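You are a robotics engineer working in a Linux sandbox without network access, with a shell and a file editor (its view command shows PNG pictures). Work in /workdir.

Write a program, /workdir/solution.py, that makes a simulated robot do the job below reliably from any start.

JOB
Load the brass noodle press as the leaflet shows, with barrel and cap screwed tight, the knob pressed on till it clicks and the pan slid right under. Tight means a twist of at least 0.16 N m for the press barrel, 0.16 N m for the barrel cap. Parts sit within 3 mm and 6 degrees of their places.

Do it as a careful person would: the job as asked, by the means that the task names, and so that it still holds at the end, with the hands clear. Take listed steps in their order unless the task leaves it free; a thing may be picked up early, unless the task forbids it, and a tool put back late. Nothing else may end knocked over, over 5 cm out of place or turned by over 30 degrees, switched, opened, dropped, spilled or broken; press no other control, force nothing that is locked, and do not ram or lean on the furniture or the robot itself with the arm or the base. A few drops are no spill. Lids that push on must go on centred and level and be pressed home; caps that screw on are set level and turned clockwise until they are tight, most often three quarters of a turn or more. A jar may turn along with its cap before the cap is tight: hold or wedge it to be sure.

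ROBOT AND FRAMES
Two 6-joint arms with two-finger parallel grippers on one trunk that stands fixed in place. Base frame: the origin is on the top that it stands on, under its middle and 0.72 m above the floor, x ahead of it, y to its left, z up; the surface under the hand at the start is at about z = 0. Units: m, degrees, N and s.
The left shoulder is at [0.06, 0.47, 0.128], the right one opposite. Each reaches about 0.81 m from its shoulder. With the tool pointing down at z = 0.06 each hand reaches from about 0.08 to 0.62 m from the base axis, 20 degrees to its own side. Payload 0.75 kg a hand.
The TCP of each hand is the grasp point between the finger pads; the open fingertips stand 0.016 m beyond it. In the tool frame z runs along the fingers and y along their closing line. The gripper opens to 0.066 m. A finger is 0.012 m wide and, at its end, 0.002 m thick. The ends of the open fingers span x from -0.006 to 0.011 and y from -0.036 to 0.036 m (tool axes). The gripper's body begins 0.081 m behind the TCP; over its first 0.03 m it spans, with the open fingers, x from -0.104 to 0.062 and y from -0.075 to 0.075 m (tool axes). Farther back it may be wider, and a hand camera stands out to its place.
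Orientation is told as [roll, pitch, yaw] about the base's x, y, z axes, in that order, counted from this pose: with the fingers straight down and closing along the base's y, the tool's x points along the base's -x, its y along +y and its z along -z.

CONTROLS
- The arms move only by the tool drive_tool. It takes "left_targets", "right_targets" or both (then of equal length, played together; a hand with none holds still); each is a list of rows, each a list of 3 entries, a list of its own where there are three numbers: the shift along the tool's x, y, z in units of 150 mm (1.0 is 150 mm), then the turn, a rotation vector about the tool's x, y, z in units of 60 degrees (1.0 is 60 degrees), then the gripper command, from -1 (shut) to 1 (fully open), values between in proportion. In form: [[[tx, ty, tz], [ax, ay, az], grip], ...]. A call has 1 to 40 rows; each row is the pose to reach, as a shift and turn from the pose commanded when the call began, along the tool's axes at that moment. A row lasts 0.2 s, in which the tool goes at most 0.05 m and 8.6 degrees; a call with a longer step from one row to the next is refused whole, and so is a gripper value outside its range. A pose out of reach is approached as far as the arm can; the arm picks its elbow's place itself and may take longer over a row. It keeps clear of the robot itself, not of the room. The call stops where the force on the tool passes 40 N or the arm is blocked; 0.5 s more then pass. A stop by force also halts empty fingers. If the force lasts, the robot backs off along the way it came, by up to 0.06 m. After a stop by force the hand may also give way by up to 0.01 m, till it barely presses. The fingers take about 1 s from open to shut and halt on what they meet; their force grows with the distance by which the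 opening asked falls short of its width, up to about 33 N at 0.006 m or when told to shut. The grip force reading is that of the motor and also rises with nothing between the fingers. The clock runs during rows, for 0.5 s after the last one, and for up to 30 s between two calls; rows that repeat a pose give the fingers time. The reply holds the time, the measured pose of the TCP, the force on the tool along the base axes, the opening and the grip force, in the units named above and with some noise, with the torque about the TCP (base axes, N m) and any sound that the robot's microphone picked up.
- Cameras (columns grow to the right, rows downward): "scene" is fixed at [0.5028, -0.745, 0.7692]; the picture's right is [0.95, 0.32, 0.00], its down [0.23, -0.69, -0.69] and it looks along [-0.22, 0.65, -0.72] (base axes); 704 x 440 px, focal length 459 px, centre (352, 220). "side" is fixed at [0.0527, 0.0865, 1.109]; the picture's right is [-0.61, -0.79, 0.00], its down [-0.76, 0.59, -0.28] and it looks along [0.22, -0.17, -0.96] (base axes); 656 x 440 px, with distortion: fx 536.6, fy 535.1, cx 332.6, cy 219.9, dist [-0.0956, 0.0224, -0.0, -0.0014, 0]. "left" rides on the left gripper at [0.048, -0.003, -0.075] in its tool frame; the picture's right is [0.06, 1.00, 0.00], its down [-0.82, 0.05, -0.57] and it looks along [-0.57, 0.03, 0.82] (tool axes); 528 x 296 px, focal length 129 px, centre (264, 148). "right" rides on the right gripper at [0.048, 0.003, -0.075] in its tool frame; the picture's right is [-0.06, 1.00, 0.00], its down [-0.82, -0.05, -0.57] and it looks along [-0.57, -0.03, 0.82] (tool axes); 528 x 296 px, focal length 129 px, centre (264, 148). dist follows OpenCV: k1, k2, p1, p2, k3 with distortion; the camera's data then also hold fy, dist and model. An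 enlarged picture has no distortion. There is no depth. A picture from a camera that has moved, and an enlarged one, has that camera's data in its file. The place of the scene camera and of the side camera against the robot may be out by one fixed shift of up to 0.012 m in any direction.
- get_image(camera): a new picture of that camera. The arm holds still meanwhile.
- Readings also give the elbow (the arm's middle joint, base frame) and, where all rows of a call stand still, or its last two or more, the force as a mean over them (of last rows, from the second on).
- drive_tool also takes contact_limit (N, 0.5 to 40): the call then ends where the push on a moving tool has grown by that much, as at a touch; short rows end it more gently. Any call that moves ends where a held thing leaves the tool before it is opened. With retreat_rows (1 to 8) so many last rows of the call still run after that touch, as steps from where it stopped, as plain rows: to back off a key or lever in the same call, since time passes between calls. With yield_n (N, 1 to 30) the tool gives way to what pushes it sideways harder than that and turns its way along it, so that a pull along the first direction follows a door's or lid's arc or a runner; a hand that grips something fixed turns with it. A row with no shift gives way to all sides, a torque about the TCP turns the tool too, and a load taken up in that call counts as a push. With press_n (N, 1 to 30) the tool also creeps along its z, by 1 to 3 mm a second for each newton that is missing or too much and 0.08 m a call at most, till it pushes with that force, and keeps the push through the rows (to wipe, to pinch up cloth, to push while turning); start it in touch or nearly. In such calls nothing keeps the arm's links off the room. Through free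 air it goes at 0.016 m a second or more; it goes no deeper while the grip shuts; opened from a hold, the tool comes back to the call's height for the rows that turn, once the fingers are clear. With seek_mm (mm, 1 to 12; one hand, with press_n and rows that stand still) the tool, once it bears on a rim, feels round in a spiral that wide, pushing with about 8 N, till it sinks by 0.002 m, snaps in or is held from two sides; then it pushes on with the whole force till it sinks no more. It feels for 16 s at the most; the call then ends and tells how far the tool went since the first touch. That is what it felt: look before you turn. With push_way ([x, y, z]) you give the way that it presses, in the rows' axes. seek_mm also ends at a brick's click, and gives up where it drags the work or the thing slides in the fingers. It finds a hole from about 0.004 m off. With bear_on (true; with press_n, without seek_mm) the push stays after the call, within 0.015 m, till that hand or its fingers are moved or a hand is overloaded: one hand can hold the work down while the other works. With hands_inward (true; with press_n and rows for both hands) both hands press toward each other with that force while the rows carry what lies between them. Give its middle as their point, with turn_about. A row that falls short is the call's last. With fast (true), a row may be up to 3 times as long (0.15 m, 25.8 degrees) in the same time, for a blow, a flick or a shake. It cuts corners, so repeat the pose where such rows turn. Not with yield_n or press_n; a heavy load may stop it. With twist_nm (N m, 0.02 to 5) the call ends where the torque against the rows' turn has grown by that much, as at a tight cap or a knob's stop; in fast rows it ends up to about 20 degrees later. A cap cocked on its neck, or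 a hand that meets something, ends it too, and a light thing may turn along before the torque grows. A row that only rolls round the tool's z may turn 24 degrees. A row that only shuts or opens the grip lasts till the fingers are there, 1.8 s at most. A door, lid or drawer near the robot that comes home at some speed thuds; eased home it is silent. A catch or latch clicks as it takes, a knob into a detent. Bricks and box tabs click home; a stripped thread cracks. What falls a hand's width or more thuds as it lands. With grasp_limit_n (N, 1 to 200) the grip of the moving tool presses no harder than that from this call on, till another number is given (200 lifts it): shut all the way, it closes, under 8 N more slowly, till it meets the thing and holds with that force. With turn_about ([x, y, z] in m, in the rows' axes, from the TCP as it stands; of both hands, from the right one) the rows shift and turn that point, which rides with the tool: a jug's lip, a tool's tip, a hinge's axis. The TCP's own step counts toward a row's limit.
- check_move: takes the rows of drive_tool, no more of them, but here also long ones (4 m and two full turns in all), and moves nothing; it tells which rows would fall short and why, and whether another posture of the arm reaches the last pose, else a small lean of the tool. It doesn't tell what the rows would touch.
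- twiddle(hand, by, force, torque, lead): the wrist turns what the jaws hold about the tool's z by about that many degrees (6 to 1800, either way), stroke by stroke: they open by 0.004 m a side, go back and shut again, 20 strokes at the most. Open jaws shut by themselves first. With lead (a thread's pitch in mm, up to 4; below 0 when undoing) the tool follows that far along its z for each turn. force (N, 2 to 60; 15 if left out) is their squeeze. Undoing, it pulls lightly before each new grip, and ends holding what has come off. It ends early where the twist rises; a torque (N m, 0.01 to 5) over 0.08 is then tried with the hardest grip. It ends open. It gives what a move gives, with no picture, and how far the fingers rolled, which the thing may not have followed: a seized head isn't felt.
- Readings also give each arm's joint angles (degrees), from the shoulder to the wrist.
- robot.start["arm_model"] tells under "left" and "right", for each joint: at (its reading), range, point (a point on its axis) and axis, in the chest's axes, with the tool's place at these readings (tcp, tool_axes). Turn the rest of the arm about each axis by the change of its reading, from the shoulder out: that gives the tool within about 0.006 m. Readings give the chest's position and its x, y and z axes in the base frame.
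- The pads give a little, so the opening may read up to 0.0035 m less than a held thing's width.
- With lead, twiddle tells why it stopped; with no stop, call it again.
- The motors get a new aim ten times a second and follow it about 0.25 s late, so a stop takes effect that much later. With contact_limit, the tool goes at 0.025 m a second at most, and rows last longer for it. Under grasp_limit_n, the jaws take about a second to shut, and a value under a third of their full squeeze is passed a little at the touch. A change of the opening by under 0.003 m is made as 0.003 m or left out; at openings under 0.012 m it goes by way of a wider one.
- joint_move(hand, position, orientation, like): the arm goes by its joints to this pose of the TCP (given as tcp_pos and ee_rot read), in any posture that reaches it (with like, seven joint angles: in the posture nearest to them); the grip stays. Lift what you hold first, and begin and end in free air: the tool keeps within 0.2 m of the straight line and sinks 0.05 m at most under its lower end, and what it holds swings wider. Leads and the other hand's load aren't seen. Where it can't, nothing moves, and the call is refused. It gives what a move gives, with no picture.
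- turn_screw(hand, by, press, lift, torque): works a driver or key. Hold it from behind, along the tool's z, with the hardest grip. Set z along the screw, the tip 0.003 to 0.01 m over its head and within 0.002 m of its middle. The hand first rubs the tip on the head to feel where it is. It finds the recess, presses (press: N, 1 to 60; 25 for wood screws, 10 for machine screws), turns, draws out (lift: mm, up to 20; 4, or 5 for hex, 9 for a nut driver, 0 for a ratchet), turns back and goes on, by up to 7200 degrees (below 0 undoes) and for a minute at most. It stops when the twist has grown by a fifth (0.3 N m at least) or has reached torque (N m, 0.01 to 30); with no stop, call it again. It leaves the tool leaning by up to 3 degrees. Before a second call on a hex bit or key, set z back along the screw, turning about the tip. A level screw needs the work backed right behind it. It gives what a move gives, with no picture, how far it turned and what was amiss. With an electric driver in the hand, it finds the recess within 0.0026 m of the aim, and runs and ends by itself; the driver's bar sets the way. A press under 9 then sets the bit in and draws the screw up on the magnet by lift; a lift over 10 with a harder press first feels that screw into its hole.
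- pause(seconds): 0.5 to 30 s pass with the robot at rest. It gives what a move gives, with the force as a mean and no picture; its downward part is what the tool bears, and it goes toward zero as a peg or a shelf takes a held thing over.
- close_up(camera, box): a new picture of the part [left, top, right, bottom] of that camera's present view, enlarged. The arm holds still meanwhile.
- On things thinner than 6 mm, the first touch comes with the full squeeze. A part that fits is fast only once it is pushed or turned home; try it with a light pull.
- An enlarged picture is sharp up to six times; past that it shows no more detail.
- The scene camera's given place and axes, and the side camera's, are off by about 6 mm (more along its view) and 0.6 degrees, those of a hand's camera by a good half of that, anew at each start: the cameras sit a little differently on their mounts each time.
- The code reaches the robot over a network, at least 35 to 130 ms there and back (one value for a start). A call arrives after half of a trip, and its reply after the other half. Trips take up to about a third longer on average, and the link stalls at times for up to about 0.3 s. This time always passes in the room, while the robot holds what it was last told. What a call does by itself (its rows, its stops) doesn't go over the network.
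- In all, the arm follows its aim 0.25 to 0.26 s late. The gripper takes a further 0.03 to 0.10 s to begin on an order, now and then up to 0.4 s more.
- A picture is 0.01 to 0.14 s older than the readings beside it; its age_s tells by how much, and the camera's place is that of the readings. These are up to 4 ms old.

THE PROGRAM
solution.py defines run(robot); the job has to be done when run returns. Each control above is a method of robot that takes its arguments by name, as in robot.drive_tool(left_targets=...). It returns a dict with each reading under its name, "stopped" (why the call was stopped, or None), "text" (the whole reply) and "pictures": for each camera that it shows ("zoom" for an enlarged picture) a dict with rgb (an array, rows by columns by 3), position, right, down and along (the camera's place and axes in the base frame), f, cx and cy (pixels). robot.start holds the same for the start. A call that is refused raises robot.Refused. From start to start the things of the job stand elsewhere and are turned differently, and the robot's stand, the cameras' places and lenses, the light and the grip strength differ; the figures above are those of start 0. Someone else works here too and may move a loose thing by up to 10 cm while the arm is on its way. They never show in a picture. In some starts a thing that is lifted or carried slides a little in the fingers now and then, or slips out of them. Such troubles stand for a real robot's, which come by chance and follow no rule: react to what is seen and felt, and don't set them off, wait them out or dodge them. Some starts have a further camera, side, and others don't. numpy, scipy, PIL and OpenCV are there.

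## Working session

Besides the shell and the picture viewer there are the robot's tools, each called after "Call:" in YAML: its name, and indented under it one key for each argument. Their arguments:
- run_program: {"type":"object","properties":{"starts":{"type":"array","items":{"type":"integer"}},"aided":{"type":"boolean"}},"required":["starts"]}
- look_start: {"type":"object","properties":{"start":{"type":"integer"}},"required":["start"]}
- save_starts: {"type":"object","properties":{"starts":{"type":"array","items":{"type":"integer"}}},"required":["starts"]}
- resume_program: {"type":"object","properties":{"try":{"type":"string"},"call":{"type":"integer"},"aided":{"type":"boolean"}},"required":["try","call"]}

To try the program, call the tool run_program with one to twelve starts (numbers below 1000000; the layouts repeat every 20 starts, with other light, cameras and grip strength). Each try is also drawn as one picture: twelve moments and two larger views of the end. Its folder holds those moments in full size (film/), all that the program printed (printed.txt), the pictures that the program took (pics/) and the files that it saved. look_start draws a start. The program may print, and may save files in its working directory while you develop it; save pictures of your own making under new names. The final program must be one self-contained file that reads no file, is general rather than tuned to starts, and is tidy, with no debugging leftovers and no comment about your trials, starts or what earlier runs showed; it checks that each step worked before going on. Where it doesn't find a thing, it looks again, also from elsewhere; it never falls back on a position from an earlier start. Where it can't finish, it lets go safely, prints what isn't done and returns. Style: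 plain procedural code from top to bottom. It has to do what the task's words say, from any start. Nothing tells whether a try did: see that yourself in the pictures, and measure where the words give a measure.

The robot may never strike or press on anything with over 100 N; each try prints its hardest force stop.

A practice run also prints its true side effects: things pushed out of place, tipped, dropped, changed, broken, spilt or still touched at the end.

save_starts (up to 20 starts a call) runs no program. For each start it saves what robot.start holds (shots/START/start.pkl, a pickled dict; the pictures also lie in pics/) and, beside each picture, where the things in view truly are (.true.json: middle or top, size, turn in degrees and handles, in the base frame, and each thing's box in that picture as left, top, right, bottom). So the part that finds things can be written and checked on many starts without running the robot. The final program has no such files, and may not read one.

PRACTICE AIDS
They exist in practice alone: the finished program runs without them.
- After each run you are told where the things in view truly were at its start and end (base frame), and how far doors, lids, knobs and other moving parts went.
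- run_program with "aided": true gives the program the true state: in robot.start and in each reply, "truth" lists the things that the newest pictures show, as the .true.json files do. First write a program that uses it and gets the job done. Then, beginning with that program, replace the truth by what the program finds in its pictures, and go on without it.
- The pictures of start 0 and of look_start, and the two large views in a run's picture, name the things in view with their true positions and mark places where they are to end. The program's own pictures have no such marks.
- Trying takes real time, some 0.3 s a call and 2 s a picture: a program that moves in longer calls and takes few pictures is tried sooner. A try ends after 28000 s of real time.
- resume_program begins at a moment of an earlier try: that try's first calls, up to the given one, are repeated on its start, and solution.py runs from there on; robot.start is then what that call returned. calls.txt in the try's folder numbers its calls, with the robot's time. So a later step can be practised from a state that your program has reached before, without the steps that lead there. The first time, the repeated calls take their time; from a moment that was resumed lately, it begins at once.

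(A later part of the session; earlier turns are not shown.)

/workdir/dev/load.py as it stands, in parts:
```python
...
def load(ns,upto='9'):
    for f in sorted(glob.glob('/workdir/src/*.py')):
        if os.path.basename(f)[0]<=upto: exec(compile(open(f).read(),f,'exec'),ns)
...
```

```bash
cd /workdir && cat src/7_find.py src/8_handle.py
```

```text
# ---------------------------------------------------------------- finding things

ON_TABLE = np.array([0.01, 0.01, 0.0005, 0.003, 0.003, 0.3])
# Things of no telling colour are found by their level edges, at these heights.
RIMS = {"pan": (0.039,), "colander": (0.125,), "leaflet": (0.0, 0.264)}
CELL, FIRST_CELL, CELLS = 0.0025, np.array([-0.2, -0.75]), (460, 600)
# Places (x, y, heading, tilt) from which the left hand overlooks the table; the right one mirrors them.
LOOKOUTS = [[(0.3, 0.32, 90, 0), (0.3, 0.22, 90, 24)],
            [(0.15, 0.2, 30, 0), (0.38, 0.15, 120, 10)],
            [(0.2, 0.4, 0, 15), (0.2, 0.12, 60, 20)]]
PARTS = ["die cup", "dough", "barrel", "piston", "cap", "knob", "pan"]


def edge_field(views, masks, height):
    """The views' edges laid on a level plane, as a map of cosine and sine of twice their direction."""
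    cells = np.stack(np.meshgrid(*map(np.arange, CELLS)), -1) * CELL + FIRST_CELL
    total, count = 0, 1.0
    for view, mask in zip(views, masks):
        near = apply(inv(view["pose"]), np.dstack([cells, np.full(cells.shape[:2], height)]))
        spots = pixels(view, near)
        seen = np.uint8(np.all((spots > 0) & (spots < view["size"]), -1) & (near[..., Z] > 0.03)) * sample(mask, spots)
        seen = cv2.erode(seen, np.ones((3, 3), np.uint8))
        light = sample(cv2.GaussianBlur(np.log(view["rgb"][..., 2] + 20), (0, 0), 1), spots)
        dy, dx = np.gradient(light)
        total = total + np.dstack([dx * dx - dy * dy, 2 * dx * dy]) * (seen / (dx * dx + dy * dy + 0.06 ** 2))[..., None]
        count = count + seen
    return cv2.GaussianBlur(np.float32(total / count[..., None]), (0, 0), 1.2)


def rim_guesses(views, masks, name):
    """The poses at which most of a thing's level edges lie on the views' edges."""
    body, lean = SHAPES[name], LEANS[name][0]
    fields, found = [edge_field(views, masks, height) for height in RIMS[name]], []
    for heading in {"pan": range(0, 360, 6), "leaflet": range(-24, 25, 2)}.get(name, [0]):
        edges = apply(at_rest(name, (0, 0), lean, heading * DEG), body["edges"][body["sharp"]])
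        half, votes = int(abs(edges[..., :2]).max() / CELL) + 2, 0
        for field, height in zip(fields, RIMS[name]):
            stencil = np.zeros((2 * half + 1, 2 * half + 1, 2), np.float32)
            for ends in edges[np.all(abs(edges[..., Z] - height) < 0.002, 1)][..., :2]:
                twice = 2 * np.arctan2(*(ends[1] - ends[0])[::-1])
                if norm(ends[1] - ends[0]) > 0.004:
                    cv2.line(stencil, *np.round(ends / CELL + half).astype(int).tolist(), (-np.cos(twice), -np.sin(twice)))
            votes = votes + sum(cv2.filter2D(field[..., k], -1, stencil[..., k], borderType=cv2.BORDER_CONSTANT)
                                for k in range(2)) / np.sum(stencil ** 2) / len(fields)
        for _ in range(2):
            _, vote, _, cell = cv2.minMaxLoc(votes)
            found.append((at_rest(name, np.array(cell) * CELL + FIRST_CELL, lean, heading * DEG), vote))
            cv2.circle(votes, cell, 16, 0, -1)
    return found


def paint_guesses(views, masks, name, leans):
    """Poses at which a thing would match patches of its paint, from the views that show each patch best."""
    body, groups, found = SHAPES[name], [], []
    size = norm(np.ptp(body["faces"], axis=(0, 1)))
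    height = 0.005 if name == "piston" else apply(at_rest(name, (0, 0), leans[0]), middle_of(name))[Z]
    seen = [(norm(place - view["pose"][:3, 3]) / view["f"], k, place) for k, view in enumerate(views)
            for place, width in patches(view, body["paint"][0], masks[k], height) if 0.18 < width / size < 0.9]
    for _, k, place in sorted(seen, key=lambda entry: entry[0]):
        near = [group for group in groups if norm(group[0][1] - place) < 0.3 * size]
        if near:
            near[0].append((k, place))
        else:
            groups.append([(k, place)])
    for k, place in [entry for group in groups for entry in group[:2]]:
        for lean in leans:
            slid = [slide(views[k], body, at_rest(name, place, lean, heading * DEG), 0.3 * size, masks[k])
                    for heading in range(0, 360, 30 if lean % 180 else 360)]
            found += sorted(slid, key=lambda entry: -entry[1])[:3]
    return found


def alike(name, one, other):
    """Tells whether two poses of a thing are nearly the same."""
    points = np.array([(0, 0, 0), 2 * middle_of(name)] + [(-0.1, 0, 0)] * (name == "pan"))
    return norm(apply(one, points) - apply(other, points)).max() < 0.2 * norm(np.ptp(SHAPES[name]["faces"], axis=(0, 1)))


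def search(world, views, name, leans=None):
    """The fit of a thing on the table that the views bear out best, with its merit (1 at best)."""
    body, others = SHAPES[name], bodies(world, [name, "saucer"])
    masks = [open_part(view, bodies(world, [name]) if name == "piston" else others) for view in views]
    guesses = rim_guesses(views, masks, name) if name in RIMS else paint_guesses(views, masks, name, leans or LEANS[name])
    best, tried = dict(merit=0.0), []
    for pose, match in sorted(guesses, key=lambda guess: -guess[1]):
        if len(tried) == 6 or match < 0.05 or any(alike(name, pose, other) for other in tried):
            continue
        tried.append(pose)
        showing = [k for k, view in enumerate(views) if paint_match(view, body, pose, 0, masks[k])[2] > 0.25]
        if showing:
            found = fit([views[k] for k in showing], body, pose, ON_TABLE, 0.03 if name == "leaflet" else 0.008, others)
            if name not in RIMS:
                matches = [paint_match(views[k], body, found["pose"], 0.003, masks[k]) for k in showing]
                match = sum(table.max() for table, _, _ in matches) / (sum(share for _, _, share in matches) + 0.2)
            found["match"] = match
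            found["merit"] = 0.5 * (match + found["score"])
            best = max(best, found, key=lambda entry: entry["merit"])
    return best


def overview(world, step):
    """Views of the whole table from the fixed cameras and from both hands; each step looks from other places."""
    views = [look_fixed(world, camera, tile) for camera in world["cameras"] for tile in
             [None] + [[(x, y + side, 0) for x in (0, 0.6) for side in (-0.27, 0.27)] for y in (-0.25, 0.25)]]
    for hand, arm in world["arms"].items():
        for x, y, heading, tilt in LOOKOUTS[step % len(LOOKOUTS)]:
            try:
                travel(world, arm, hand_pose(x, y * SIDE[hand], 0.3, -heading * DEG * SIDE[hand], tilt * DEG))
            except Setback:
                continue
            views += [look(world, arm, apply(true_tool(arm), [(u, v * k, 0.225) for u in (0.11, -0.12) for v in (-0.06, 0.33)]))
                      for k in (-1, 1)]
        park(world, arm)
    return views


def survey(world, names):
    """Finds the named things on the table. For a missing part it looks again from elsewhere."""
    for name in names:
        world["things"].pop(name, None)
    views = []
    for step in range(len(LOOKOUTS)):
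        views += overview(world, step)
        for name in names:
            if name not in world["things"]:
                found = search(world, views, name, LEANS[name][:1] if step == 0 and name != "dough" else None)
                if found["merit"] > 0.34:
                    world["things"][name] = found["pose"]
        if all(name in world["things"] for name in names if name in PARTS):
            return


# ---------------------------------------------------------------- planning grips

# For each part: height of the pads on its axis, its width there, and the grip's force.
GRIPS = {"die cup": (0.016, 0.038, 200), "dough": (0.034, 0.03, 3), "barrel": (0.055, 0.0458, 200),
         "piston": (0.072, 0.0098, 200), "cap": (0.012, 0.0556, 200), "knob": (0.022, 0.042, 200),
         "pan": (0.026, 0.012, 200)}
TILTS, SPINS = np.arange(-90, 91, 7.5) * DEG, np.arange(0, 360, 15) * DEG


def grips(name):
    """Tool poses in a part's frame, by kind and spin. The spins of one kind hold a round part alike."""
    if name == "pan":
        flips = turn(Z, np.array([0, np.pi]))[:, None]
        return (hand_pose(-0.065, 0, GRIPS[name][0], 0, TILTS[9:21]) @ shift(*-PAD) @ flips).reshape(-1, 1, 4, 4)
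    return hand_pose(0, 0, GRIPS[name][0], SPINS[None], TILTS[:, None]) @ shift(*-PAD)


def open_width(name):
    return min(GRIPS[name][1] + (0.02 if name == "pan" else 0.03), OPEN)


def effort(world, arm, name, poses, choices):
    """How awkward each of the grips is for taking a part through the poses; inf where it cannot."""
    tools = np.array([pose @ choices for pose in poses])
    joints = joints_for(arm, tools)
    room, tilt = slack(arm, joints).min(0), lean_of(tools[0] @ DOWN)
    good = (room > 1 * DEG) & (np.abs(np.diff(joints, axis=0)).max((0, -1)) < 60 * DEG) & (tilt < 80 * DEG)
    gaps = np.zeros(room.shape)
    if good.any():
        gaps[good] = clearance(world, arm, joints[:, good].reshape(-1, 6), hand_balls(open_width(name)),
                               [name]).reshape(len(tools), -1).min(0)
    cost = (ramp(room, 15 * DEG, 0) ** 2 + 2 * ramp(joints[..., 2].min(0), 70 * DEG, 17 * DEG) ** 2
            + 2 * ramp(gaps, 0.025, 0) ** 2 + tilt ** 2 + 3 * abs(tools[0, ..., Z, Y])
            + 0.1 * abs(joints[0, ..., 3]) + 0.1 * abs(joints[0, ..., 5]))
    return np.where(good & (gaps > 0.002), cost, np.inf)


def best_grip(world, arm, name, poses, choices):
    costs = effort(world, arm, name, poses, choices)
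    if not np.isfinite(costs.min()):
        raise Setback(f"the {arm['hand']} hand has no grip for the {name}")
    return choices[np.unravel_index(np.argmin(costs), costs.shape)]


def lifting(pose):
    return [pose, raised(pose, 0.05)]


def efforts(world, name, poses):
    """The least effort for each arm and kind of grip."""
    return np.array([effort(world, arm, name, poses, grips(name)).min(1) for arm in world["arms"].values()])


def rest_places(world, name, lean):
    """Poses on the table with room for a part and a hand, the handiest first."""
    spots = np.stack(np.meshgrid(np.arange(0.08, 0.46, 0.02), np.arange(-0.4, 0.41, 0.02), [0.0]), -1).reshape(-1, 3)
    others = obstacles(world, [name])
    gaps = np.min([distance_to(spots, *thing) for thing in others], 0)
    chosen = []
    for k in np.argsort(0.15 * abs(spots[:, Y]) + 0.1 * abs(spots[:, X] - 0.22) - np.minimum(gaps, 0.11)):
        if gaps[k] > 0.04 and all(norm(spots[k] - spot) > 0.08 for spot in chosen):
            chosen.append(spots[k])
    headings = range(0, 360, 45 if lean or name == "pan" else 360)
    places = [at_rest(name, spot, lean, heading * DEG) for spot in chosen[:7] for heading in headings]
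    points = skin(name, 0.012)
    return [place for place in places if min(distance_to(apply(place, points), *thing).min() for thing in others) > 0.02]


def plan(world, name, way):
    """Chooses arm and kind of grip to take a part along a way.

    Where no single grip does that well, it also gives a place to put the part down in between.
    """
    pose = world["things"][name]
    first, last = efforts(world, name, lifting(pose)), efforts(world, name, way)
    costs, rest = first + last, None
    least, floor = costs.min(), first.min() + last.min()
    for lean in (0, *[lean for lean in LEANS[name] if abs(lean - 90) < 30 and lean_of(pose) > 45 * DEG]):
        for place in rest_places(world, name, lean) if least > floor + 3 else ():
            between = efforts(world, name, lifting(place))
            total = (first + between).min() + (between + last).min() + 1
            if total < least:
                least, costs, rest = total, first + between, place
    if not np.isfinite(least):
        raise Setback(f"no hand can take the {name} from where it is")
    which, kind = np.unravel_index(np.argmin(costs), costs.shape)
    return list(world["arms"].values())[which], kind, rest


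# ---------------------------------------------------------------- taking and leaving

def refit(world, arm, name, reach):
    """Looks at a part and corrects its pose, which may be off by reach."""
    body, pose, others = SHAPES[name], world["things"][name], bodies(world, [name])
    view = look(world, arm, corners(name, pose, 1.5 * reach))
    if reach > 0.005 and name != "pan":
        pose = slide(view, body, pose, reach, open_part(view, bodies(world, [name, "saucer"])))[0]
    found = fit([view], body, pose, [reach, reach, 0.4 * reach, 0.008, 0.008, 0.15], 0.5 * reach, others)
    if found["score"] < 0.4:
        del world["things"][name]
        raise Setback(f"the {name} is not where it was")
    world["things"][name] = found["pose"]


def load_shape(arm):
    """The held part's body. The dough is as thin as the fingers have squeezed it."""
    name, pose = arm["held"]
    thin = min(arm["opening"] / GRIPS[name][1], 1) if name == "dough" else 1
    return moved(SHAPES[name], inv(pose) @ np.diag([1, thin, 1, 1]) @ pose)


def fit_load(world, arm, views, tool):
    """Measures in the views how the held part sits in the fingers. Tells whether it shows there."""
    name, pose = arm["held"]
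    body, others, best = load_shape(arm), bodies(world, [name]), dict(score=0.0)
    for size in (1, 3):
        if best["score"] < 0.6:
            spread = [0.002 * size, 0.001, 0.002 * size, 0.012, 0.04 * size, 0.02]
            found = fit(views, body, tool @ pose, spread, 0.003 * size, others, tool @ shift(*PAD))
            best = found if found["score"] > best["score"] + 0.05 else best
    if best["score"] > 0.35:
        arm["held"] = name, inv(tool) @ best["pose"]
    return best["score"] > 0.35


def see_load(world, arm):
    name, pose = arm["held"]
    view = look(world, arm, corners(name, true_tool(arm) @ pose, 0.008))
    return fit_load(world, arm, [view], view["tool"])


def reach_round(world, arm, name, grip):
    """Brings the open fingers down on both sides of a part, looking at it on the way."""
    things = world["things"]
    tool = things[name] @ grip
    above = corners(name, things[name])[:, Z].max() - apply(tool, PAD)[Z] + 0.02
    arm["asked"] = open_width(name)
    travel(world, arm, raised(tool, above + 0.015))
    for height, reach in [(above, 0.005), (0.008, 0.004)]:
        refit(world, arm, name, reach)
        creep(arm, raised(things[name] @ grip, height), PAD, step=0.004)
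    refit(world, arm, name, 0.003)
    if creep(arm, things[name] @ grip, PAD) > 0.003:
        raise Setback(f"the fingers do not get round the {name}")


def grasp(world, arm, name):
    """Shuts the fingers on a part and checks its width."""
    _, width, force = GRIPS[name]
    pose = inv(true_tool(arm)) @ world["things"].pop(name)
    set_grip(arm, 0, force)
    if not width - (0.009 if name == "dough" else 0.005) < arm["opening"] < width + 0.003:
        raise Setback(f"the fingers missed the {name}")
    gripped = [-0.065 * (name == "pan"), 0, GRIPS[name][0]]
    arm["held"], arm["gripped"] = (name, shift(0, -apply(pose, gripped)[Y], 0) @ pose), arm["opening"]


def take(world, arm, name, kind):
    """Grips a part and lifts it."""
    things = world["things"]
    tool = things[name] @ best_grip(world, arm, name, lifting(things[name]), grips(name)[kind])
    bearing = np.arctan2(*(tool[:3, 3] - arm["shoulder"])[[Y, X]])
    heading = (heading_of(tool @ DOWN) - bearing + np.pi) % (2 * np.pi) - np.pi
    arm["asked"] = OPEN
    travel(world, arm, viewpoint(world, arm, apply(things[name], middle_of(name)), 0.22, heading, lean_of(tool @ DOWN)))
    refit(world, arm, name, 0.02)
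    reach_round(world, arm, name, best_grip(world, arm, name, lifting(things[name]), grips(name)[kind]))
    grasp(world, arm, name)
    go_straight(arm, raised(true_tool(arm), 0.04), 0.01)
    see_load(world, arm)


def release(world, arm):
    name, pose = arm["held"]
    world["things"][name], arm["held"] = true_tool(arm) @ pose, None
    set_grip(arm, open_width(name))


def let_go(world, arm):
    """Opens the fingers and lifts them off the part."""
    release(world, arm)
    go_straight(arm, raised(true_tool(arm), 0.035), 0.01)


def holds(arm):
    """The tool's poses in the held part's frame; a round part may be spun."""
    name, pose = arm["held"]
    return turn(Z, np.zeros(1) if name == "pan" else SPINS) @ inv(pose)


def carry(world, arm, way):
    """Brings the held part to the last pose of a way, spun so that the arm can go the rest of it."""
    travel(world, arm, way[-1] @ best_grip(world, arm, arm["held"][0], way, holds(arm)))


def tool_for(arm, pose, tool):
    """The tool pose that gives the held part a pose, a round part spun as it is at the given tool pose."""
    name, held = arm["held"]
    return pose @ turn(Z, 0 if name == "pan" else heading_of(levelled(inv(pose) @ tool @ held))) @ inv(held)


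def put_down(world, arm, place):
    name = arm["held"][0]
    carry(world, arm, lifting(place))
    see_load(world, arm)
    goal = tool_for(arm, place, true_tool(arm))
    go_straight(arm, raised(goal, 0.012), 0.01)
    creep(arm, raised(goal, -0.001 if name == "dough" else -0.005), PAD)
    let_go(world, arm)
    pose = world["things"][name]
    world["things"][name] = raised(pose, place[Z, 3] - pose[Z, 3])


def fetch(world, name, way):
    """Gets a part into a hand that can take it along the way, and brings it to the way's last pose."""
    for _ in range(4):
        for arm in world["arms"].values():
            if arm["held"] and np.isfinite(effort(world, arm, name, way, holds(arm)).min()):
                carry(world, arm, way)
                return arm
            if arm["held"]:
                put_aside(world, arm)
        if name not in world["things"]:
            survey(world, [name])
        if name not in world["things"]:
            raise Setback(f"the {name} is nowhere to be seen")
        if name == "dough":
            ends = [world["things"][name] @ end for end in (np.eye(4), shift(*2 * middle_of(name)) @ DOWN)]
            world["things"][name] = min(ends, key=lambda end: (efforts(world, name, lifting(end))
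                                                               + efforts(world, name, way)).min() + lean_of(end))
        arm, kind, rest = plan(world, name, way)
        park(world, other_arm(world, arm))
        take(world, arm, name, kind)
        if rest is not None:
            put_down(world, arm, rest)
    raise Setback(f"no grip brings the {name} to the press")


def put_aside(world, arm):
    """Puts the held part down on a free spot of the table."""
    name = arm["held"][0]
    for place in [place for lean in LEANS[name] for place in rest_places(world, name, lean)]:
        if np.isfinite(effort(world, arm, name, lifting(place), holds(arm)).min()):
            return put_down(world, arm, place)
    raise Setback(f"there is no place to put the {name} down")
```

```bash
cd /workdir && cat src/9_job.py dev/hooks.py dev/dbg.py dev/data.py dev/load.py
```

```text
# ---------------------------------------------------------------- fitting parts together

# Heights of a part's foot over the table: where it must be centred, where it comes to rest, where it ends.
HEIGHTS = {"die cup": (0.097, 0.09, 0.09), "dough": (0.107, 0.0932, 0.0932), "barrel": (0.099, 0.096, 0.09),
           "piston": (0.17, 0.138, 0.138), "cap": (0.17, 0.1668, 0.1608), "knob": (0.226, 0.2156, 0.2134)}
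ROD_TIP, CAP_HOLE, CAP_TOP = 0.088, 0.0115, 0.0164


def press_so_far(world):
    """The stand and the parts fitted to it, as one body in the stand's frame."""
    things = world["things"]
    return join(SHAPES["stand"], *[moved(SHAPES[name], inv(things["stand"]) @ things[name]) for name in world["fitted"]])


def views_of_work(world, arm, points, cameras=None):
    """Views of points at the press, each camera set right by the press's outline. The hand's comes first."""
    stand, press = world["things"]["stand"], press_so_far(world)
    others = bodies(world, ["stand", *world["fitted"]])
    views = []
    for camera in [None, *(world["cameras"] if cameras is None else cameras)]:
        view = look(world, arm, points) if camera is None else look_fixed(world, camera, points)
        found = fit([view], press, stand, [0.002] * 3 + [0.006] * 3, 0.003, others, shift(*np.mean(points, 0)))
        view["error"] = stand @ inv(found["pose"]) if found["score"] > 0.35 else np.eye(4)
        view["pose"] = view["error"] @ view["pose"]
        view["covers"] = [(body, view["error"] @ pose) for body, pose in view["covers"]]
        if camera is None or found["score"] > 0.35:
            views.append(view)
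    return views


def hand_error(world, arm, name):
    """Where the hand truly is against where its joints tell, as seen on a part at the press."""
    return views_of_work(world, arm, corners(name, world["things"][name], 0.04), [])[0]["error"]


def aim(world, arm, pose):
    """Looks at the held part and the press together; returns the tool pose that would give the part a pose."""
    name, held = arm["held"]
    points = np.concatenate([corners(name, true_tool(arm) @ held, 0.01), corners(name, pose, 0.025)])
    views = views_of_work(world, arm, points)
    tool = views[0]["error"] @ true_tool(arm)
    if not fit_load(world, arm, views, tool):
        raise Setback(f"the {name} does not show in the fingers")
    return inv(views[0]["error"]) @ tool_for(arm, pose, tool)


def height_over(arm, goal):
    """How far the held part's foot is above where the goal would have it."""
    return ((true_tool(arm) - goal) @ arm["held"][1])[Z, 3]


def enter(world, arm, gate, depth, short):
    """Centres the held part over a gate and lowers it by depth beyond; it may stay short of that by so much."""
    name = arm["held"][0]
    for _ in range(4):
        goal = aim(world, arm, gate)
        go_straight(arm, raised(goal, 0.012), 0.008)
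        creep(arm, raised(goal, 0.006), arm["held"][1][:3, 3], step=0.003)
        goal = aim(world, arm, gate)
        creep(arm, raised(goal, -depth), arm["held"][1][:3, 3], depth)
        goal = aim(world, arm, gate)
        if height_over(arm, goal) < short - depth:
            return
        go_straight(arm, raised(goal, 0.02), 0.008)
    raise Setback(f"the {name} does not go into its place")


def on_axis(world, height):
    return raised(world["things"]["stand"], height)


def rod_tip(world):
    return shift(*apply(world["things"]["piston"], [0, 0, ROD_TIP]))


def inspect(world, arm, name, seat):
    """Measures where a part at the press is. Returns its shift from a seat and its lean."""
    views = views_of_work(world, arm, corners(name, seat, 0.025))
    fits = [fit(views, SHAPES[name], pose, [0.003, 0.003, 0.004, 0.06, 0.06, 0.03], 0.004, bodies(world, [name]))
            for pose in (seat, world["things"][name])]
    found = max(fits, key=lambda entry: entry["score"])
    if found["score"] < 0.35:
        del world["things"][name]
        raise Setback(f"the {name} does not show in its place")
    world["things"][name] = found["pose"]
    return (inv(seat) @ found["pose"])[:3, 3], lean_of(found["pose"])


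def check_seat(world, arm, name, height):
    off, lean = inspect(world, arm, name, on_axis(world, height))
    if norm(off[:2]) > 0.0025 or abs(off[Z]) > 0.0025 or lean > 4.5 * DEG:
        raise Setback(f"the {name} sits {norm(off) / MM:.1f} mm and {lean / DEG:.1f} degrees off its place")


def put_in(world, name):
    """Brings a part to the press, lowers it into its place and lets go."""
    gate, rest, _ = HEIGHTS[name]
    top = {"barrel": HEIGHTS["piston"][1], "cap": HEIGHTS["knob"][0]}.get(name, gate)
    arm = fetch(world, name, [on_axis(world, rest), on_axis(world, top + 0.022)])
    if name == "barrel":
        enter(world, arm, on_axis(world, top - 0.008), 0.008, 0.005)
    if name == "cap":
        enter(world, arm, raised(rod_tip(world), -CAP_HOLE), 0.012, 0.006)
    if name in ("dough", "piston"):
        enter(world, arm, on_axis(world, gate), gate - rest - 0.002, 0.003)
    else:
        enter(world, arm, on_axis(world, gate), gate - rest + 0.002, 0.004)
    let_go(world, arm)
    check_seat(world, arm, name, rest)


def screw(world, name):
    """Turns a part that rests on its thread clockwise, stroke by stroke, until it is tight."""
    _, rest, end = HEIGHTS[name]
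    axis = world["things"]["stand"][:3, 3]
    arm = min(world["arms"].values(), key=lambda arm: norm(arm["shoulder"] - axis))
    bearing = np.arctan2(*(axis - arm["shoulder"])[[Y, X]])
    top, grip = 2 * middle_of(name)[Z], {"barrel": 0.054, "cap": 0.007}[name]
    park(world, other_arm(world, arm))
    arm["asked"] = OPEN
    travel(world, arm, hand_pose(*axis[:2], rest + top + 0.03, bearing, 15 * DEG))
    back = inv(hand_error(world, arm, name))
    go_straight(arm, back @ hand_pose(*axis[:2], rest + grip + 0.01, bearing), 0.01)
    twist, firm = 0.0, 0.0
    for stroke in range(7):
        roll(arm, -160 * DEG - arm["command"][5])
        height = max(rest - 0.0017 * stroke, end) + grip
        goal = back @ hand_pose(*axis[:2], height, heading_of(true_tool(arm) @ DOWN))
        go_straight(arm, raised(goal, 0.007), 0.01)
        creep(arm, goal, np.zeros(3), step=0.003)
        set_grip(arm, 0)
        while arm["command"][5] < 150 * DEG and twist < 0.45 and firm < 40 * DEG:
            step = 15 * DEG if twist < 0.18 else 3 * DEG
            twist = roll(arm, step)
            firm = firm + step if twist > 0.27 else 0.0
        set_grip(arm, OPEN)
        if twist >= 0.45 or firm >= 40 * DEG:
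            break
    roll(arm, -arm["command"][5])
    go_straight(arm, back @ hand_pose(*axis[:2], rest + top + 0.04, bearing, 15 * DEG), 0.01)
    if twist < 0.27:
        raise Setback(f"the {name} does not get tight")
    check_seat(world, arm, name, end)
    world["things"][name] = on_axis(world, end)


def hold_rod(world, arm):
    """Grips the piston's rod with the fingers lying on the cap, so that a push on the rod spares the dough."""
    cap = world["things"]["cap"]
    choices = hand_pose(0, 0, CAP_TOP + 0.009, SPINS, np.array([[-75], [-67.5], [75]]) * DEG) @ shift(*-PAD)
    without_rod = dict(world, things={name: pose for name, pose in world["things"].items() if name != "piston"})
    tool = cap @ best_grip(without_rod, arm, "cap", [cap, raised(cap, 0.005)], choices)
    arm["asked"] = open_width("piston")
    travel(world, arm, raised(tool @ shift(0, 0, -0.07), 0.005))
    for distance in (0.03, 0):
        back = inv(hand_error(world, arm, "cap"))
        close_in(arm, raised(back @ tool @ shift(0, 0, -distance), 0.003))
    go_straight(arm, raised(back @ tool, -0.009), 0.005, free=False)
    set_grip(arm, 0)
    if abs(arm["opening"] + 0.001 - GRIPS["piston"][1]) > 0.003:
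        raise Setback("the fingers missed the rod")


def leave_rod(arm):
    joints = true_joints(arm)
    push(arm, joints, np.zeros(3))
    set_grip(arm, open_width("piston"))
    go_straight(arm, raised(true_tool(arm), 0.005), 0.005, free=False)
    go_straight(arm, true_tool(arm) @ shift(0, 0, -0.06), 0.012)


def press_knob(world, name):
    """Sets the knob on the rod and presses it until it clicks, while the other hand holds the rod."""
    gate, rest, end = HEIGHTS[name]
    tip = rod_tip(world)
    arm = fetch(world, name, [raised(tip, end - gate), raised(tip, 0.022)])
    holder = other_arm(world, arm)
    enter(world, arm, tip, gate - rest - 0.002, 0.003)
    hold_rod(world, holder)
    joints, clicked = true_joints(arm), False
    for force in range(14, 60, 4):
        reply = push(arm, joints, np.array([0, 0, -force]))
        clicked = any(sound in str(reply.get("heard")) for sound in ("snap", "click"))
        if clicked or height_over(arm, aim(world, arm, tip)) < end - gate - 0.004:
            break
    push(arm, true_joints(arm), np.zeros(3))
    let_go(world, arm)
    leave_rod(holder)
    park(world, holder)
    if not clicked:
        raise Setback("the knob did not click")
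    check_seat(world, arm, name, end)


PAN_STOPS = [-0.104, -0.058, -0.026, 0.005]


def pan_track(world, first, last):
    """Poses of the pan on its way in between the legs. It swerves where the robot's pole is in the way."""
    stand, points, track = world["things"]["stand"], skin("pan", 0.006), []
    points = points[abs(points[:, Z] - 0.02) < 0.003]
    sides, yaws = np.mgrid[-30:31, -20:21:2].reshape(2, -1)
    for x in np.linspace(first, last, 2 + int((last - first) / 0.008)):
        poses = stand @ shift(x, sides * MM, 0.014) @ turn(Z, yaws * DEG)
        legs, pole = (distance_to(apply(poses, points), *thing).min(1) for thing in [("stand", stand), ("pole foot", np.eye(4))])
        cost = np.maximum(1 - legs / 0.003, 0) ** 2 + np.maximum(1 - pole / 0.012, 0) ** 2
        track.append(poses[np.argmin(cost + 0.002 * abs(sides) + 0.004 * abs(yaws))])
    return track


def guide(world, arm, track):
    """Leads the held pan through poses. Tells whether it got through without jamming."""
    held = inv(aim(world, arm, track[0]) @ arm["held"][1] @ inv(track[0]))
    for pose in track:
        goal = inv(held) @ pose @ inv(arm["held"][1])
        for _ in range(5):
            short = joints_for(arm, goal) - true_joints(arm)
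            drive(arm, steps_between(arm, arm["command"], arm["command"] + 0.8 * short, 0.02))
            behind = (inv(goal @ arm["held"][1]) @ true_tool(arm) @ arm["held"][1])[:3, 3]
            if behind[X] > -0.002 and abs(behind[Y]) < 0.002:
                break
        else:
            if behind[X] < -0.004:
                push(arm, true_joints(arm), np.zeros(3))
                return False
    return True


def enter_pan(world):
    """Carries the pan to the stand and brings its front half in between the legs. Returns the arm."""
    track = pan_track(world, *PAN_STOPS[:2])
    arm = fetch(world, "pan", [*track[::-1], raised(track[0], 0.035)])
    for _ in range(3):
        for height in (0.015, 0.003):
            close_in(arm, raised(aim(world, arm, track[0]), height))
        if guide(world, arm, [raised(pose, 0.003) for pose in track] + track[-1:]):
            return arm
        go_straight(arm, raised(aim(world, arm, track[0]), 0.004), 0.005, free=False)
    raise Setback("the pan jams between the legs")


def take_handle(world, track):
    """Grips the handle of the pan that lies in the stand, in a way that suits the track ahead. Returns the arm."""
    choices = np.array([shift(-along, 0, 0) @ grips("pan") for along in (0, 0.01, 0.02)])
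    way = [*track[::-1], raised(track[0], 0.05)]
    arm = min(world["arms"].values(), key=lambda arm: effort(world, arm, "pan", way, choices).min())
    park(world, other_arm(world, arm))
    reach_round(world, arm, "pan", best_grip(world, arm, "pan", way, choices))
    grasp(world, arm, "pan")
    return arm


def slide_pan(world, name):
    """Slides the pan under the press, right up to the back stop."""
    things, seat = world["things"], world["things"]["stand"] @ shift(PAN_STOPS[-1], 0, 0.014)
    x, y, z = (inv(things["stand"]) @ things[name])[:3, 3] if name in things else np.full(3, np.inf)
    arm = None
    if not (PAN_STOPS[1] - 0.015 < x < 0.02 and abs(y) < 0.015 and z > 0.01):
        arm, x = enter_pan(world), PAN_STOPS[1]
    for stop in [stop for stop in PAN_STOPS[2:-1] if stop > x + 0.005] + PAN_STOPS[-1:]:
        track, x = pan_track(world, min(x, stop), stop), stop
        if arm is not None and not np.isfinite(effort(world, arm, name, track, holds(arm)).min()):
            let_go(world, arm)
        if arm is None or arm["held"] is None:
            arm = take_handle(world, track)
        guide(world, arm, track)
    push(arm, true_joints(arm), 4 * seat[:3, X], 0.005)
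    push(arm, true_joints(arm), 1 * seat[:3, X], 0.01)
    let_go(world, arm)
    off, lean = inspect(world, arm, name, seat)
    if abs(off[X]) > 0.002 or norm(off[1:]) > 0.003 or lean > 3 * DEG:
        raise Setback(f"the pan lies {norm(off) / MM:.1f} mm off its place")


# ---------------------------------------------------------------- the job

def back_off(world, arm):
    """After a setback, brings a hand into free air."""
    push(arm, true_joints(arm), np.zeros(3))
    if arm["held"] is None:
        set_grip(arm, max(arm["asked"], arm["opening"] + 0.025))
        go_straight(arm, raised(true_tool(arm), 0.01) @ shift(0, 0, -0.04), 0.01, free=False)
    else:
        go_straight(arm, raised(true_tool(arm), 0.04), 0.01, free=False)
    reset_command(arm)


STEPS = [("die cup", [put_in]), ("dough", [put_in]), ("barrel", [put_in, screw]), ("piston", [put_in]),
         ("cap", [put_in, screw]), ("knob", [press_knob]), ("pan", [slide_pan])]


def fit_part(world, name, actions):
    """Does one step of the leaflet, trying again after setbacks."""
    for _ in range(5):
        try:
            for action in actions:
                action(world, name)
            world["fitted"].append(name)
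            return
        except (Setback, world["robot"].Refused) as trouble:
            print(f"Trying again: {trouble}.")
            for arm in world["arms"].values():
                back_off(world, arm)
    raise Setback(f"the {name} could not be fitted")


def run(robot):
    world = new_world(robot)
    try:
        get_bearings(world)
        survey(world, ["leaflet", "colander", "barrel", "cap", "die cup", "knob", "dough", "saucer", "pan", "piston"])
        for name, actions in STEPS:
            fit_part(world, name, actions)
        print("The press is loaded.")
    except (Setback, robot.Refused) as trouble:
        print(f"Giving up: {trouble}. Not done:", ", ".join(name for name in PARTS if name not in world["fitted"]))
    for arm in world["arms"].values():
        try:
            if arm["held"]:
                put_aside(world, arm)
            park(world, arm)
        except (Setback, robot.Refused) as trouble:
            print(f"The {arm['hand']} hand is not clear: {trouble}.")


# ================= development hooks (not part of the final program)
import os as _os, pickle as _pickle, sys as _sys, time as _time, copy as _copy
_sys.path.insert(0, '/workdir/dev')
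from load import overlay as _overlay
np.set_printoptions(precision=2, suppress=True, linewidth=200)
_state = dict(calls=0, clock=0.0, n=0, truth={}, views=[])

class _Robot:
    def __init__(self, robot): self._r = robot; self.start = robot.start; self.Refused = robot.Refused; _note(robot.start)
    def __getattr__(self, name):
        f = getattr(self._r, name)
        def g(**k):
            _state['calls'] += 1
            r = f(**k); _note(r)
            if r.get('stopped') or 'heard' in r['text'].lower() or 'sound' in r['text'].lower() or name in ('twiddle',) or 'press_n' in k:
                say('  <%s> %s' % (name, _short(r)))
            return r
        return g
def _short(r):
    return ' | '.join(l for l in r['text'].split('\n') if not l.startswith(('left_', 'right_', 'chest', 'clock', 'truth')))[:600] + ' stopped=%s' % r.get('stopped')
def _note(r):
    _state['clock'] = r.get('clock', _state['clock'])
    for t in r.get('truth') or []: _state['truth'][t['name']] = t
def say(*a):
    with open('log.txt', 'a') as f: print('[%d %.0fs]' % (_state['calls'], _state['clock']), *a, file=f)
def snap(view, items, tag, others=()):
    _state['n'] += 1
    im = _overlay(globals(), view, items, 2 if view['size'][0] < 600 else 1.5, others)
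    cv2.imwrite('ov_%03d_%s.jpg' % (_state['n'], tag.replace(' ', '_')), im, [cv2.IMWRITE_JPEG_QUALITY, 88])
def slim(view):
    return dict(view, rgb=view['rgb'].astype(np.float16), maps={})
def checkpoint(world, tag):
    w = dict(world, robot=None, arms={h: dict(a, robot=None) for h, a in world['arms'].items()})
    start = {k: v for k, v in world['robot'].start.items()}
    _pickle.dump((w, _state['calls'], start), open('ck_%s.pkl' % tag.replace(' ', '_'), 'wb')); say('checkpoint', tag)
def restore(robot, path):
    w, _state['calls'], robot.start = _pickle.load(open(path, 'rb'))
    w['robot'] = robot
    for a in w['arms'].values(): a['robot'] = robot
    return w
_fit=fit
_tag=[None]
def fit(views,body,pose,spread,reach,others=(),pivot=None):
    f=_fit(views,body,pose,spread,reach,others,pivot)
    if _tag[0]:
        name=[n for n in SHAPES if SHAPES[n] is body]
        name=name[0] if name else 'work'
        m=np.zeros(3) if name in SHAPES else apply(inv(pose),pivot[:3,3]) if pivot is not None else RING
        say(' fit',name,'%.2f n%d'%(f['score'],f['count']),'moved',(apply(f['pose'],m)-apply(pose,m))*1000,to_vector(f['pose']@inv(pose))[3:]/DEG,'sd',np.sqrt(np.diag(np.linalg.inv(f['known'])))*np.r_[[1000]*3,[1/DEG]*3])
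        if _tag[0]>1:
            for v in views: snap(v,[(body,f['pose'])],name,others)
    return f
_steer=steer
def steer(arm,move,point):
    r=_steer(arm,move,point)
    if _tag[0] and _goal[0] is not None:
        g=_goal[0]; say('   steer',np.array(move)*1000,'->',(apply(true_tool(arm),point)-apply(g,point))*1000,'rot',to_vector(true_tool(arm)@inv(g))[3:]/DEG,'Fz %.0f'%r[arm['hand']+'_ft_force'][2])
    return r
_creep=creep; _goal=[None]
def creep(arm,goal,point,*a,**k):
    _goal[0]=goal if _verbose[0] else None; n=_state['calls']; m0=(apply(true_tool(arm),point)-apply(goal,point))*1000
    r=_creep(arm,goal,point,*a,**k)
    say('  creep',m0,'->',(apply(true_tool(arm),point)-apply(goal,point))*1000,'rot',to_vector(true_tool(arm)@inv(goal))[3:]/DEG,'in',_state['calls']-n,'elbow %.0f'%(true_joints(arm)[2]/DEG))
    return r
_verbose=[0]
_plan=plan
def plan(world,name,poses):
    t=_time.process_time(); arm,kind,rest=_plan(world,name,poses)
    say('PLAN',name,arm['hand'],kind,TILTS[kind%len(TILTS)]/DEG,None if rest is None else (rest[:3,3],lean_of(rest)/DEG),'%.1fs'%(_time.process_time()-t))
    return arm,kind,rest
_drive=drive
def drive(arm,commands,**k):
    r=_drive(arm,commands,**k)
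    if _verbose[0]>1 and arm['held']:
        P=inv(_world[0]['things']['stand'])@true_tool(arm)@arm['held'][1]
        say('   at',P[:3,3]*1000,to_vector(P)[3:]/DEG,r[arm['hand']+'_ft_force'])
    return r
_world=[None]
import sys,pickle,glob,time,json
sys.path.insert(0,'/workdir/dev')
from load import *; from mont import mont
load(globals())
np.set_printoptions(precision=2,suppress=True,linewidth=200)
NAMES={'die cup':'die cup','dough':'pandan dough','barrel':'press barrel','piston':'piston','cap':'barrel cap','knob':'push knob','pan':'catch pan','leaflet':'leaflet','colander':'colander','saucer':'flat dough saucer'}
def survey_data(s):
    d=glob.glob(f'/workdir/runs/01[012]_start{s}')[0]
    views,things,truth=pickle.load(open(d+'/views.pkl','rb'))
    for f in glob.glob(f'/workdir/shots/{s%20}/pics/*.true.json'):
        for t in json.load(open(f))['things']: truth.setdefault(t['name'],t)
    return [dict(v,rgb=v['rgb'].astype(np.float32),tag=c) for c,v in views],things,truth
STARTS=[20,21,2]+list(range(23,40))
def true_pose(name,t):
    c=np.array(t['centre']); yaw=t['yaw']*DEG; H={'die cup':.017,'dough':.045,'barrel':.08,'piston':.088,'cap':.0164,'knob':.031,'saucer':.006,'colander':.125}
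    if name=='pan': return shift(c[0],c[1],c[2]-.02)@turn(Z,yaw+np.pi/2)@shift(.024,0,0)
    if name=='leaflet': return shift(c[0],c[1],0)@turn(Z,yaw+np.pi/2)@shift(-.0965,0,0)@turn(Y,30*DEG)
    return shift(*c)@turn(Z,yaw)@turn(Y,t['tilt']*DEG)@shift(0,0,-H[name]/2)
_sd=survey_data
def survey_data(s):
    V,things,truth=_sd(s)
    d=glob.glob(f'/workdir/runs/01[012]_start{s}')[0]
    w=pickle.load(open(d+'/ck_bearings.pkl','rb'))[0]; w['things']=things
    for v in V: v['covers']=v['covers']+(robot_covers(w) if v['tag'] not in SIDE else robot_covers(w,w['arms'][v['tag']]))
    return V,w,{n:true_pose(n,truth[t]) for n,t in NAMES.items() if t in truth}
import glob,os
def load(ns,upto='9'):
    for f in sorted(glob.glob('/workdir/src/*.py')):
        if os.path.basename(f)[0]<=upto: exec(compile(open(f).read(),f,'exec'),ns)
def overlay(ns,view,items,z=2,others=()):
    import cv2,numpy as np
    im=cv2.resize(np.clip(view['rgb'][...,::-1],0,255),None,fx=z,fy=z,interpolation=cv2.INTER_CUBIC)
    im=(255*(np.clip(im,0,255)/255.)**.75).astype(np.uint8)
    for body,T in items:
        o=ns['outline'](view,body,T,others)
        for u,b in zip(o['spots'],o['border']):
            cv2.circle(im,tuple(((u*z-.5)*16).astype(int).tolist()),15,(255,0,60) if b else (255,255,0),-1,cv2.LINE_AA,4)
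    return im
```

```bash
cd /workdir && ls runs/031*/ runs/031*/film runs/031*/pics | head -100; cat runs/031*/log.txt | tail -60; cat dev/exp15.py; cat shots/2/pics/*scene*.true.json | python3 -c "
import json,sys
for t in json.load(sys.stdin)['things']: print(t)"
```

```text
runs/031_start2/:
calls.txt
film
film.png
log.txt
ov_001_pan.jpg
ov_002_pan.jpg
ov_003_pan.jpg
ov_004_pan.jpg
ov_005_work.jpg
ov_006_work.jpg
ov_007_work.jpg
ov_008_work.jpg
ov_009_work.jpg
ov_010_work.jpg
ov_011_work.jpg
ov_012_work.jpg
ov_013_work.jpg
ov_014_work.jpg
ov_015_work.jpg
ov_016_work.jpg
ov_017_work.jpg
ov_018_work.jpg
ov_019_work.jpg
ov_020_work.jpg
ov_021_work.jpg
ov_022_work.jpg
ov_023_work.jpg
ov_024_pan.jpg
ov_025_pan.jpg
ov_026_pan.jpg
ov_027_work.jpg
ov_028_work.jpg
ov_029_work.jpg
ov_030_work.jpg
ov_031_work.jpg
ov_032_work.jpg
ov_033_work.jpg
ov_034_work.jpg
ov_035_work.jpg
ov_036_pan.jpg
ov_037_pan.jpg
ov_038_pan.jpg
ov_039_work.jpg
ov_040_work.jpg
ov_041_work.jpg
ov_042_work.jpg
ov_043_work.jpg
ov_044_work.jpg
ov_045_work.jpg
ov_046_work.jpg
ov_047_work.jpg
ov_048_pan.jpg
ov_049_pan.jpg
ov_050_pan.jpg
ov_051_pan.jpg
ov_052_pan.jpg
ov_053_pan.jpg
pics
printed.txt
solution.py

runs/031_start2/film:
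00_589s.png
01_589s.png
02_621s.png
03_621s.png
04_659s.png
05_659s.png
06_694s.png
07_694s.png
08_731s.png
09_731s.png
10_740s.png
11_740s.png

runs/031_start2/pics:
733_zoom.json
733_zoom.png
735_zoom.json
735_zoom.png
737_zoom.json
737_zoom.png
742_zoom.json
742_zoom.png
749_zoom.json
749_zoom.png
756_zoom.json
756_zoom.png
760_zoom.json
760_zoom.png
761_zoom.json
761_zoom.png
762_zoom.json
762_zoom.png
767_zoom.json
767_zoom.png
768_zoom.json
768_zoom.png
769_zoom.json
[740 692s]  fit work 0.52 n173 moved [ 1.48 -0.47 -1.4 ] [-0.63 -1.43  0.24] sd [0.13 0.19 0.27 0.27 0.2  0.19]
[740 692s]  fit work 0.55 n185 moved [ 2.31  0.13 -2.  ] [ 0.89  0.83 -0.74] sd [0.12 0.2  0.27 0.28 0.25 0.19]
[741 694s]    at [-54.31   0.64  14.44] [-0.61 -0.93  0.94] [2.1, 3.9, 6.1]
[742 695s]    at [-54.72   0.35  12.79] [-0.18 -0.14  0.29] [0.7, 2.6, 5.2]
[743 696s]    at [-54.51   0.47  12.42] [ 0.03 -0.05  0.02] [1.6, 4.6, 5.2]
[744 696s]    at [-54.6    0.54  12.24] [0.13 0.05 0.03] [1.3, 4.2, 3.3]
[745 697s]    at [-54.57   0.43  12.17] [0.13 0.15 0.03] [0.8, 4.3, 4.6]
[746 698s]    at [-54.55   0.27  12.21] [ 0.13  0.25 -0.07] [0.2, 3.3, 2.9]
[747 699s]    at [-49.92  -2.42  11.77] [-0.3   0.62  0.17] [-2.2, -2.7, -0.3]
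[748 700s]    at [-44.78  -2.88  14.1 ] [-0.31  0.1  -0.24] [-2.0, -7.1, -2.6]
[749 700s]    at [-44.2   -2.67  14.5 ] [-0.3  -0.02 -0.65] [-2.5, -8.0, -1.8]
[750 701s]    at [-42.67  -0.8   14.62] [ 0.19 -0.03 -0.69] [0.0, 1.1, 0.4]
[751 702s]    at [-41.02  -0.58  14.25] [ 0.16  0.01 -0.18] [-0.4, -2.5, -0.2]
[752 703s]    at [-36.78  -2.03  13.2 ] [-0.06  0.05 -0.1 ] [-2.5, -8.4, -0.1]
[753 703s]    at [-33.56  -0.21  13.32] [ 0.13  0.05 -0.09] [-2.7, -8.4, -0.7]
[754 704s]    at [-28.72  -0.46  12.98] [ 0.1   0.19 -0.1 ] [-2.5, -8.0, 0.4]
[758 709s]  fit pan 0.78 n103 moved [0.71 0.39 0.5 ] [ 0.13 -0.01 -0.18] sd [0.19 0.16 0.44 0.34 0.34 0.22]
[759 710s]    steer [ 1.4 -0.1 -4.2] -> [ 0.96 -0.96 12.27] rot [ 0.01 -0.37  0.14] Fz 1
[760 711s]    steer [-0.63  0.63 -4.  ] -> [ 1.05 -0.03 11.63] rot [ 0.29 -0.38  0.06] Fz 1
[761 712s]    steer [-0.56  0.02 -4.  ] -> [0.83 0.03 8.96] rot [ 0.68 -0.3  -0.06] Fz 1
[761 712s]   creep [-1.74  0.12 14.01] -> [0.83 0.03 8.96] rot [ 0.68 -0.3  -0.06] in 3 elbow 82
[762 712s]  fit pan 0.81 n107 moved [-0.57  0.15 -0.18] [ 0.2   0.19 -0.17] sd [0.18 0.14 0.38 0.33 0.33 0.21]
[763 712s]    steer [-0.83  0.17 -9.89] -> [ 0.66  1.49 29.71] rot [ 1.23 -0.41  0.34] Fz 2
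[763 712s]   creep [ 1.3  -0.27 32.95] -> [ 0.66  1.49 29.71] rot [ 1.23 -0.41  0.34] in 1 elbow 83
[764 712s]  fit pan 0.79 n112 moved [-0.09  0.23  0.03] [0.16 0.05 0.07] sd [0.17 0.14 0.35 0.32 0.32 0.19]
[765 713s]    steer [-0.55 -1.08 -6.  ] -> [-0.21  0.48 31.84] rot [ 1.18 -0.27  0.25] Fz 3
[766 714s]    steer [ 0.08 -0.19 -6.  ] -> [ 0.06  0.98 25.72] rot [ 1.09 -0.26  0.16] Fz 2
[767 715s]    steer [-0.03 -0.49 -6.  ] -> [-0.46 -0.27 18.32] rot [ 0.63 -0.14  0.12] Fz 2
[768 716s]    steer [ 0.18  0.11 -5.5 ] -> [-0.37 -0.16 15.01] rot [ 0.53 -0.13  0.21] Fz 2
[769 716s]    steer [ 0.15  0.07 -4.5 ] -> [-1.02 -0.56 10.54] rot [0.54 0.08 0.24] Fz 2
[770 717s]    steer [ 0.58  0.32 -3.16] -> [ 0.23 -0.44  6.74] rot [ 0.72 -0.43  0.26] Fz 3
[771 718s]    steer [-0.09  0.18 -2.02] -> [ 0.12 -0.45  4.55] rot [ 0.63 -0.43  0.23] Fz 3
[772 719s]    steer [-0.05  0.18 -2.  ] -> [0.51 0.16 2.92] rot [ 0.72 -0.43  0.28] Fz 2
[773 720s]    steer [-0.2  -0.07 -2.  ] -> [0.69 0.38 0.9 ] rot [ 0.82 -0.44  0.23] Fz 3
[774 720s]    steer [-0.3  -0.17 -1.2 ] -> [ 0.4  -0.43 -0.48] rot [ 0.73 -0.44  0.11] Fz 3
[774 720s]   creep [ 0.73  1.44 37.61] -> [ 0.4  -0.43 -0.48] rot [ 0.73 -0.44  0.11] in 10 elbow 86
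[776 722s]  fit work 0.84 n70 moved [-1.64 -0.38 -0.63] [-0.01 -0.06  0.06] sd [0.23 0.33 0.35 0.26 0.3  0.21]
[777 722s]  fit work 0.62 n214 moved [ 0.38 -0.24 -0.27] [-0.06  0.02 -0.06] sd [0.69 0.45 0.68 0.12 0.14 0.15]
[778 722s]  fit work 0.76 n265 moved [-0.05  0.08 -0.  ] [-0.1   0.15 -0.02] sd [0.34 0.11 1.1  0.05 0.07 0.09]
[778 722s]  fit work 0.64 n136 moved [ 0.13 -0.14  0.41] [ 0.26 -0.13  0.05] sd [0.17 0.22 0.39 0.32 0.46 0.23]
[779 723s]    at [-28.76  -0.34  13.33] [0.45 0.12 0.13] [-1.9, -5.8, 2.6]
[780 724s]    at [-26.75   0.9   13.42] [0.03 0.06 0.67] [-2.5, -8.9, 3.4]
[781 725s]    at [-24.86   0.65  13.63] [-0.06  0.06  0.43] [-3.1, -6.0, 3.0]
[782 726s]    at [-19.05  -0.58  13.65] [-0.07 -0.03  0.02] [-2.7, -7.0, 3.5]
[783 726s]    at [-12.73  -1.19  13.57] [-0.29  0.01 -0.07] [-3.1, -6.9, 4.0]
[784 727s]    at [-8.04 -1.14 13.67] [-0.22 -0.38 -0.02] [-3.4, -7.6, 6.8]
[785 728s]    at [-5.38  0.5  13.29] [ 0.03 -0.26  0.19] [-3.6, -1.2, 9.0]
[786 729s]    at [-5.17  1.54 12.86] [0.02 0.16 0.28] [-7.0, -11.4, 6.3]
[787 730s]    at [-5.12  2.15 12.68] [0.11 0.37 0.41] [-8.2, -11.1, 6.6]
[788 730s]    at [-5.18  2.11 12.62] [0.02 0.47 0.36] [-12.0, -11.5, 8.0]
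[789 731s]    at [-5.11  3.13 12.56] [0.19 0.48 0.64] [-13.8, -6.1, 11.1]
[790 732s]    at [-5.11  2.92 12.48] [0.1  0.48 0.6 ] [-16.6, -13.2, 10.3]
[791 733s]    at [-5.3   3.18 12.89] [0.01 0.48 0.56] [0.8, 4.7, -0.8]
[792 735s]    at [-4.19  3.21 15.83] [-0.27 -0.95  0.87] [-10.4, 0.6, -0.9]
[793 737s]    at [-4.13  3.28 17.07] [-0.26 -1.37  0.67] [-4.0, -2.7, -2.3]
[796 740s]  fit work 0.63 n169 moved [-1.37 -0.33 -0.19] [-0.02 -0.08  0.04] sd [0.18 0.08 0.1  0.12 0.17 0.11]
[797 740s]  fit work 0.75 n194 moved [ 0.08 -0.01  0.04] [-0.04  0.14 -0.04] sd [0.69 0.42 0.72 0.13 0.12 0.13]
[798 740s]  fit work 0.79 n237 moved [ 0.13 -0.03 -0.4 ] [-0.11  0.09 -0.03] sd [0.39 0.1  1.18 0.05 0.07 0.1 ]
[798 740s]  fit pan 0.63 n117 moved [-3.73  1.25  0.06] [-2.11 -0.19 -0.47] sd [0.3  0.41 0.78 0.66 0.65 0.34]
[798 740s]  fit pan 0.67 n128 moved [ 3.21 -1.45  1.16] [-2.5  -1.92 -0.51] sd [0.2  0.35 0.6  0.62 0.5  0.27]
def run(robot):
    robot=_Robot(robot); world=restore(robot,'/workdir/runs/030_start2/ck_knob.pkl'); _tag[0]=2; _world[0]=world; _verbose[0]=2
    slide_pan(world,'pan')
    say((inv(world['things']['stand'])@world['things']['pan'])[:3,3]*1000)
{'name': 'die cup', 'centre': [0.16, 0.015, 0.009], 'size': [0.038, 0.038, 0.017], 'yaw': -82.0, 'tilt': 0, 'foot_top_z': [0.0, 0.017], 'box': [320, 321, 343, 344]}
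{'name': 'pandan dough', 'centre': [0.336, 0.281, 0.023], 'size': [0.03, 0.03, 0.045], 'yaw': 105.0, 'tilt': 0, 'foot_top_z': [0.0, 0.045], 'box': [112, 337, 138, 370]}
{'name': 'piston', 'centre': [0.132, -0.195, 0.044], 'size': [0.038, 0.038, 0.088], 'yaw': 1.0, 'tilt': 0, 'foot_top_z': [0.0, 0.088], 'box': [418, 245, 438, 292]}
{'name': 'catch pan', 'centre': [0.414, -0.344, 0.02], 'size': [0.086, 0.148, 0.04], 'yaw': 8.0, 'tilt': 0, 'foot_top_z': [0.0, 0.04], 'box': [339, 167, 395, 214]}
{'name': 'press barrel', 'centre': [0.321, 0.177, 0.026], 'size': [0.057, 0.057, 0.08], 'yaw': 78.0, 'tilt': 95, 'foot_top_z': [-0.006, 0.058], 'box': [159, 297, 220, 347]}
{'name': 'barrel cap', 'centre': [0.217, -0.149, 0.009], 'size': [0.056, 0.056, 0.017], 'yaw': -159.0, 'tilt': 0, 'foot_top_z': [0.0, 0.017], 'box': [361, 259, 392, 285]}
{'name': 'push knob', 'centre': [0.334, -0.193, 0.016], 'size': [0.042, 0.042, 0.031], 'yaw': 24.0, 'tilt': 0, 'foot_top_z': [0.0, 0.031], 'box': [339, 221, 360, 242]}
{'name': 'leaflet', 'centre': [0.565, 0.0, 0.133], 'size': [0.42, 0.193, 0.265], 'yaw': -91.0, 'tilt': 0, 'foot_top_z': [0.0, 0.265], 'box': [51, 71, 312, 299]}
{'name': 'flat dough saucer', 'centre': [0.24, 0.3, 0.003], 'size': [0.084, 0.084, 0.006], 'yaw': -90.0, 'tilt': 0, 'foot_top_z': [0.0, 0.006], 'box': [112, 378, 180, 432]}
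```

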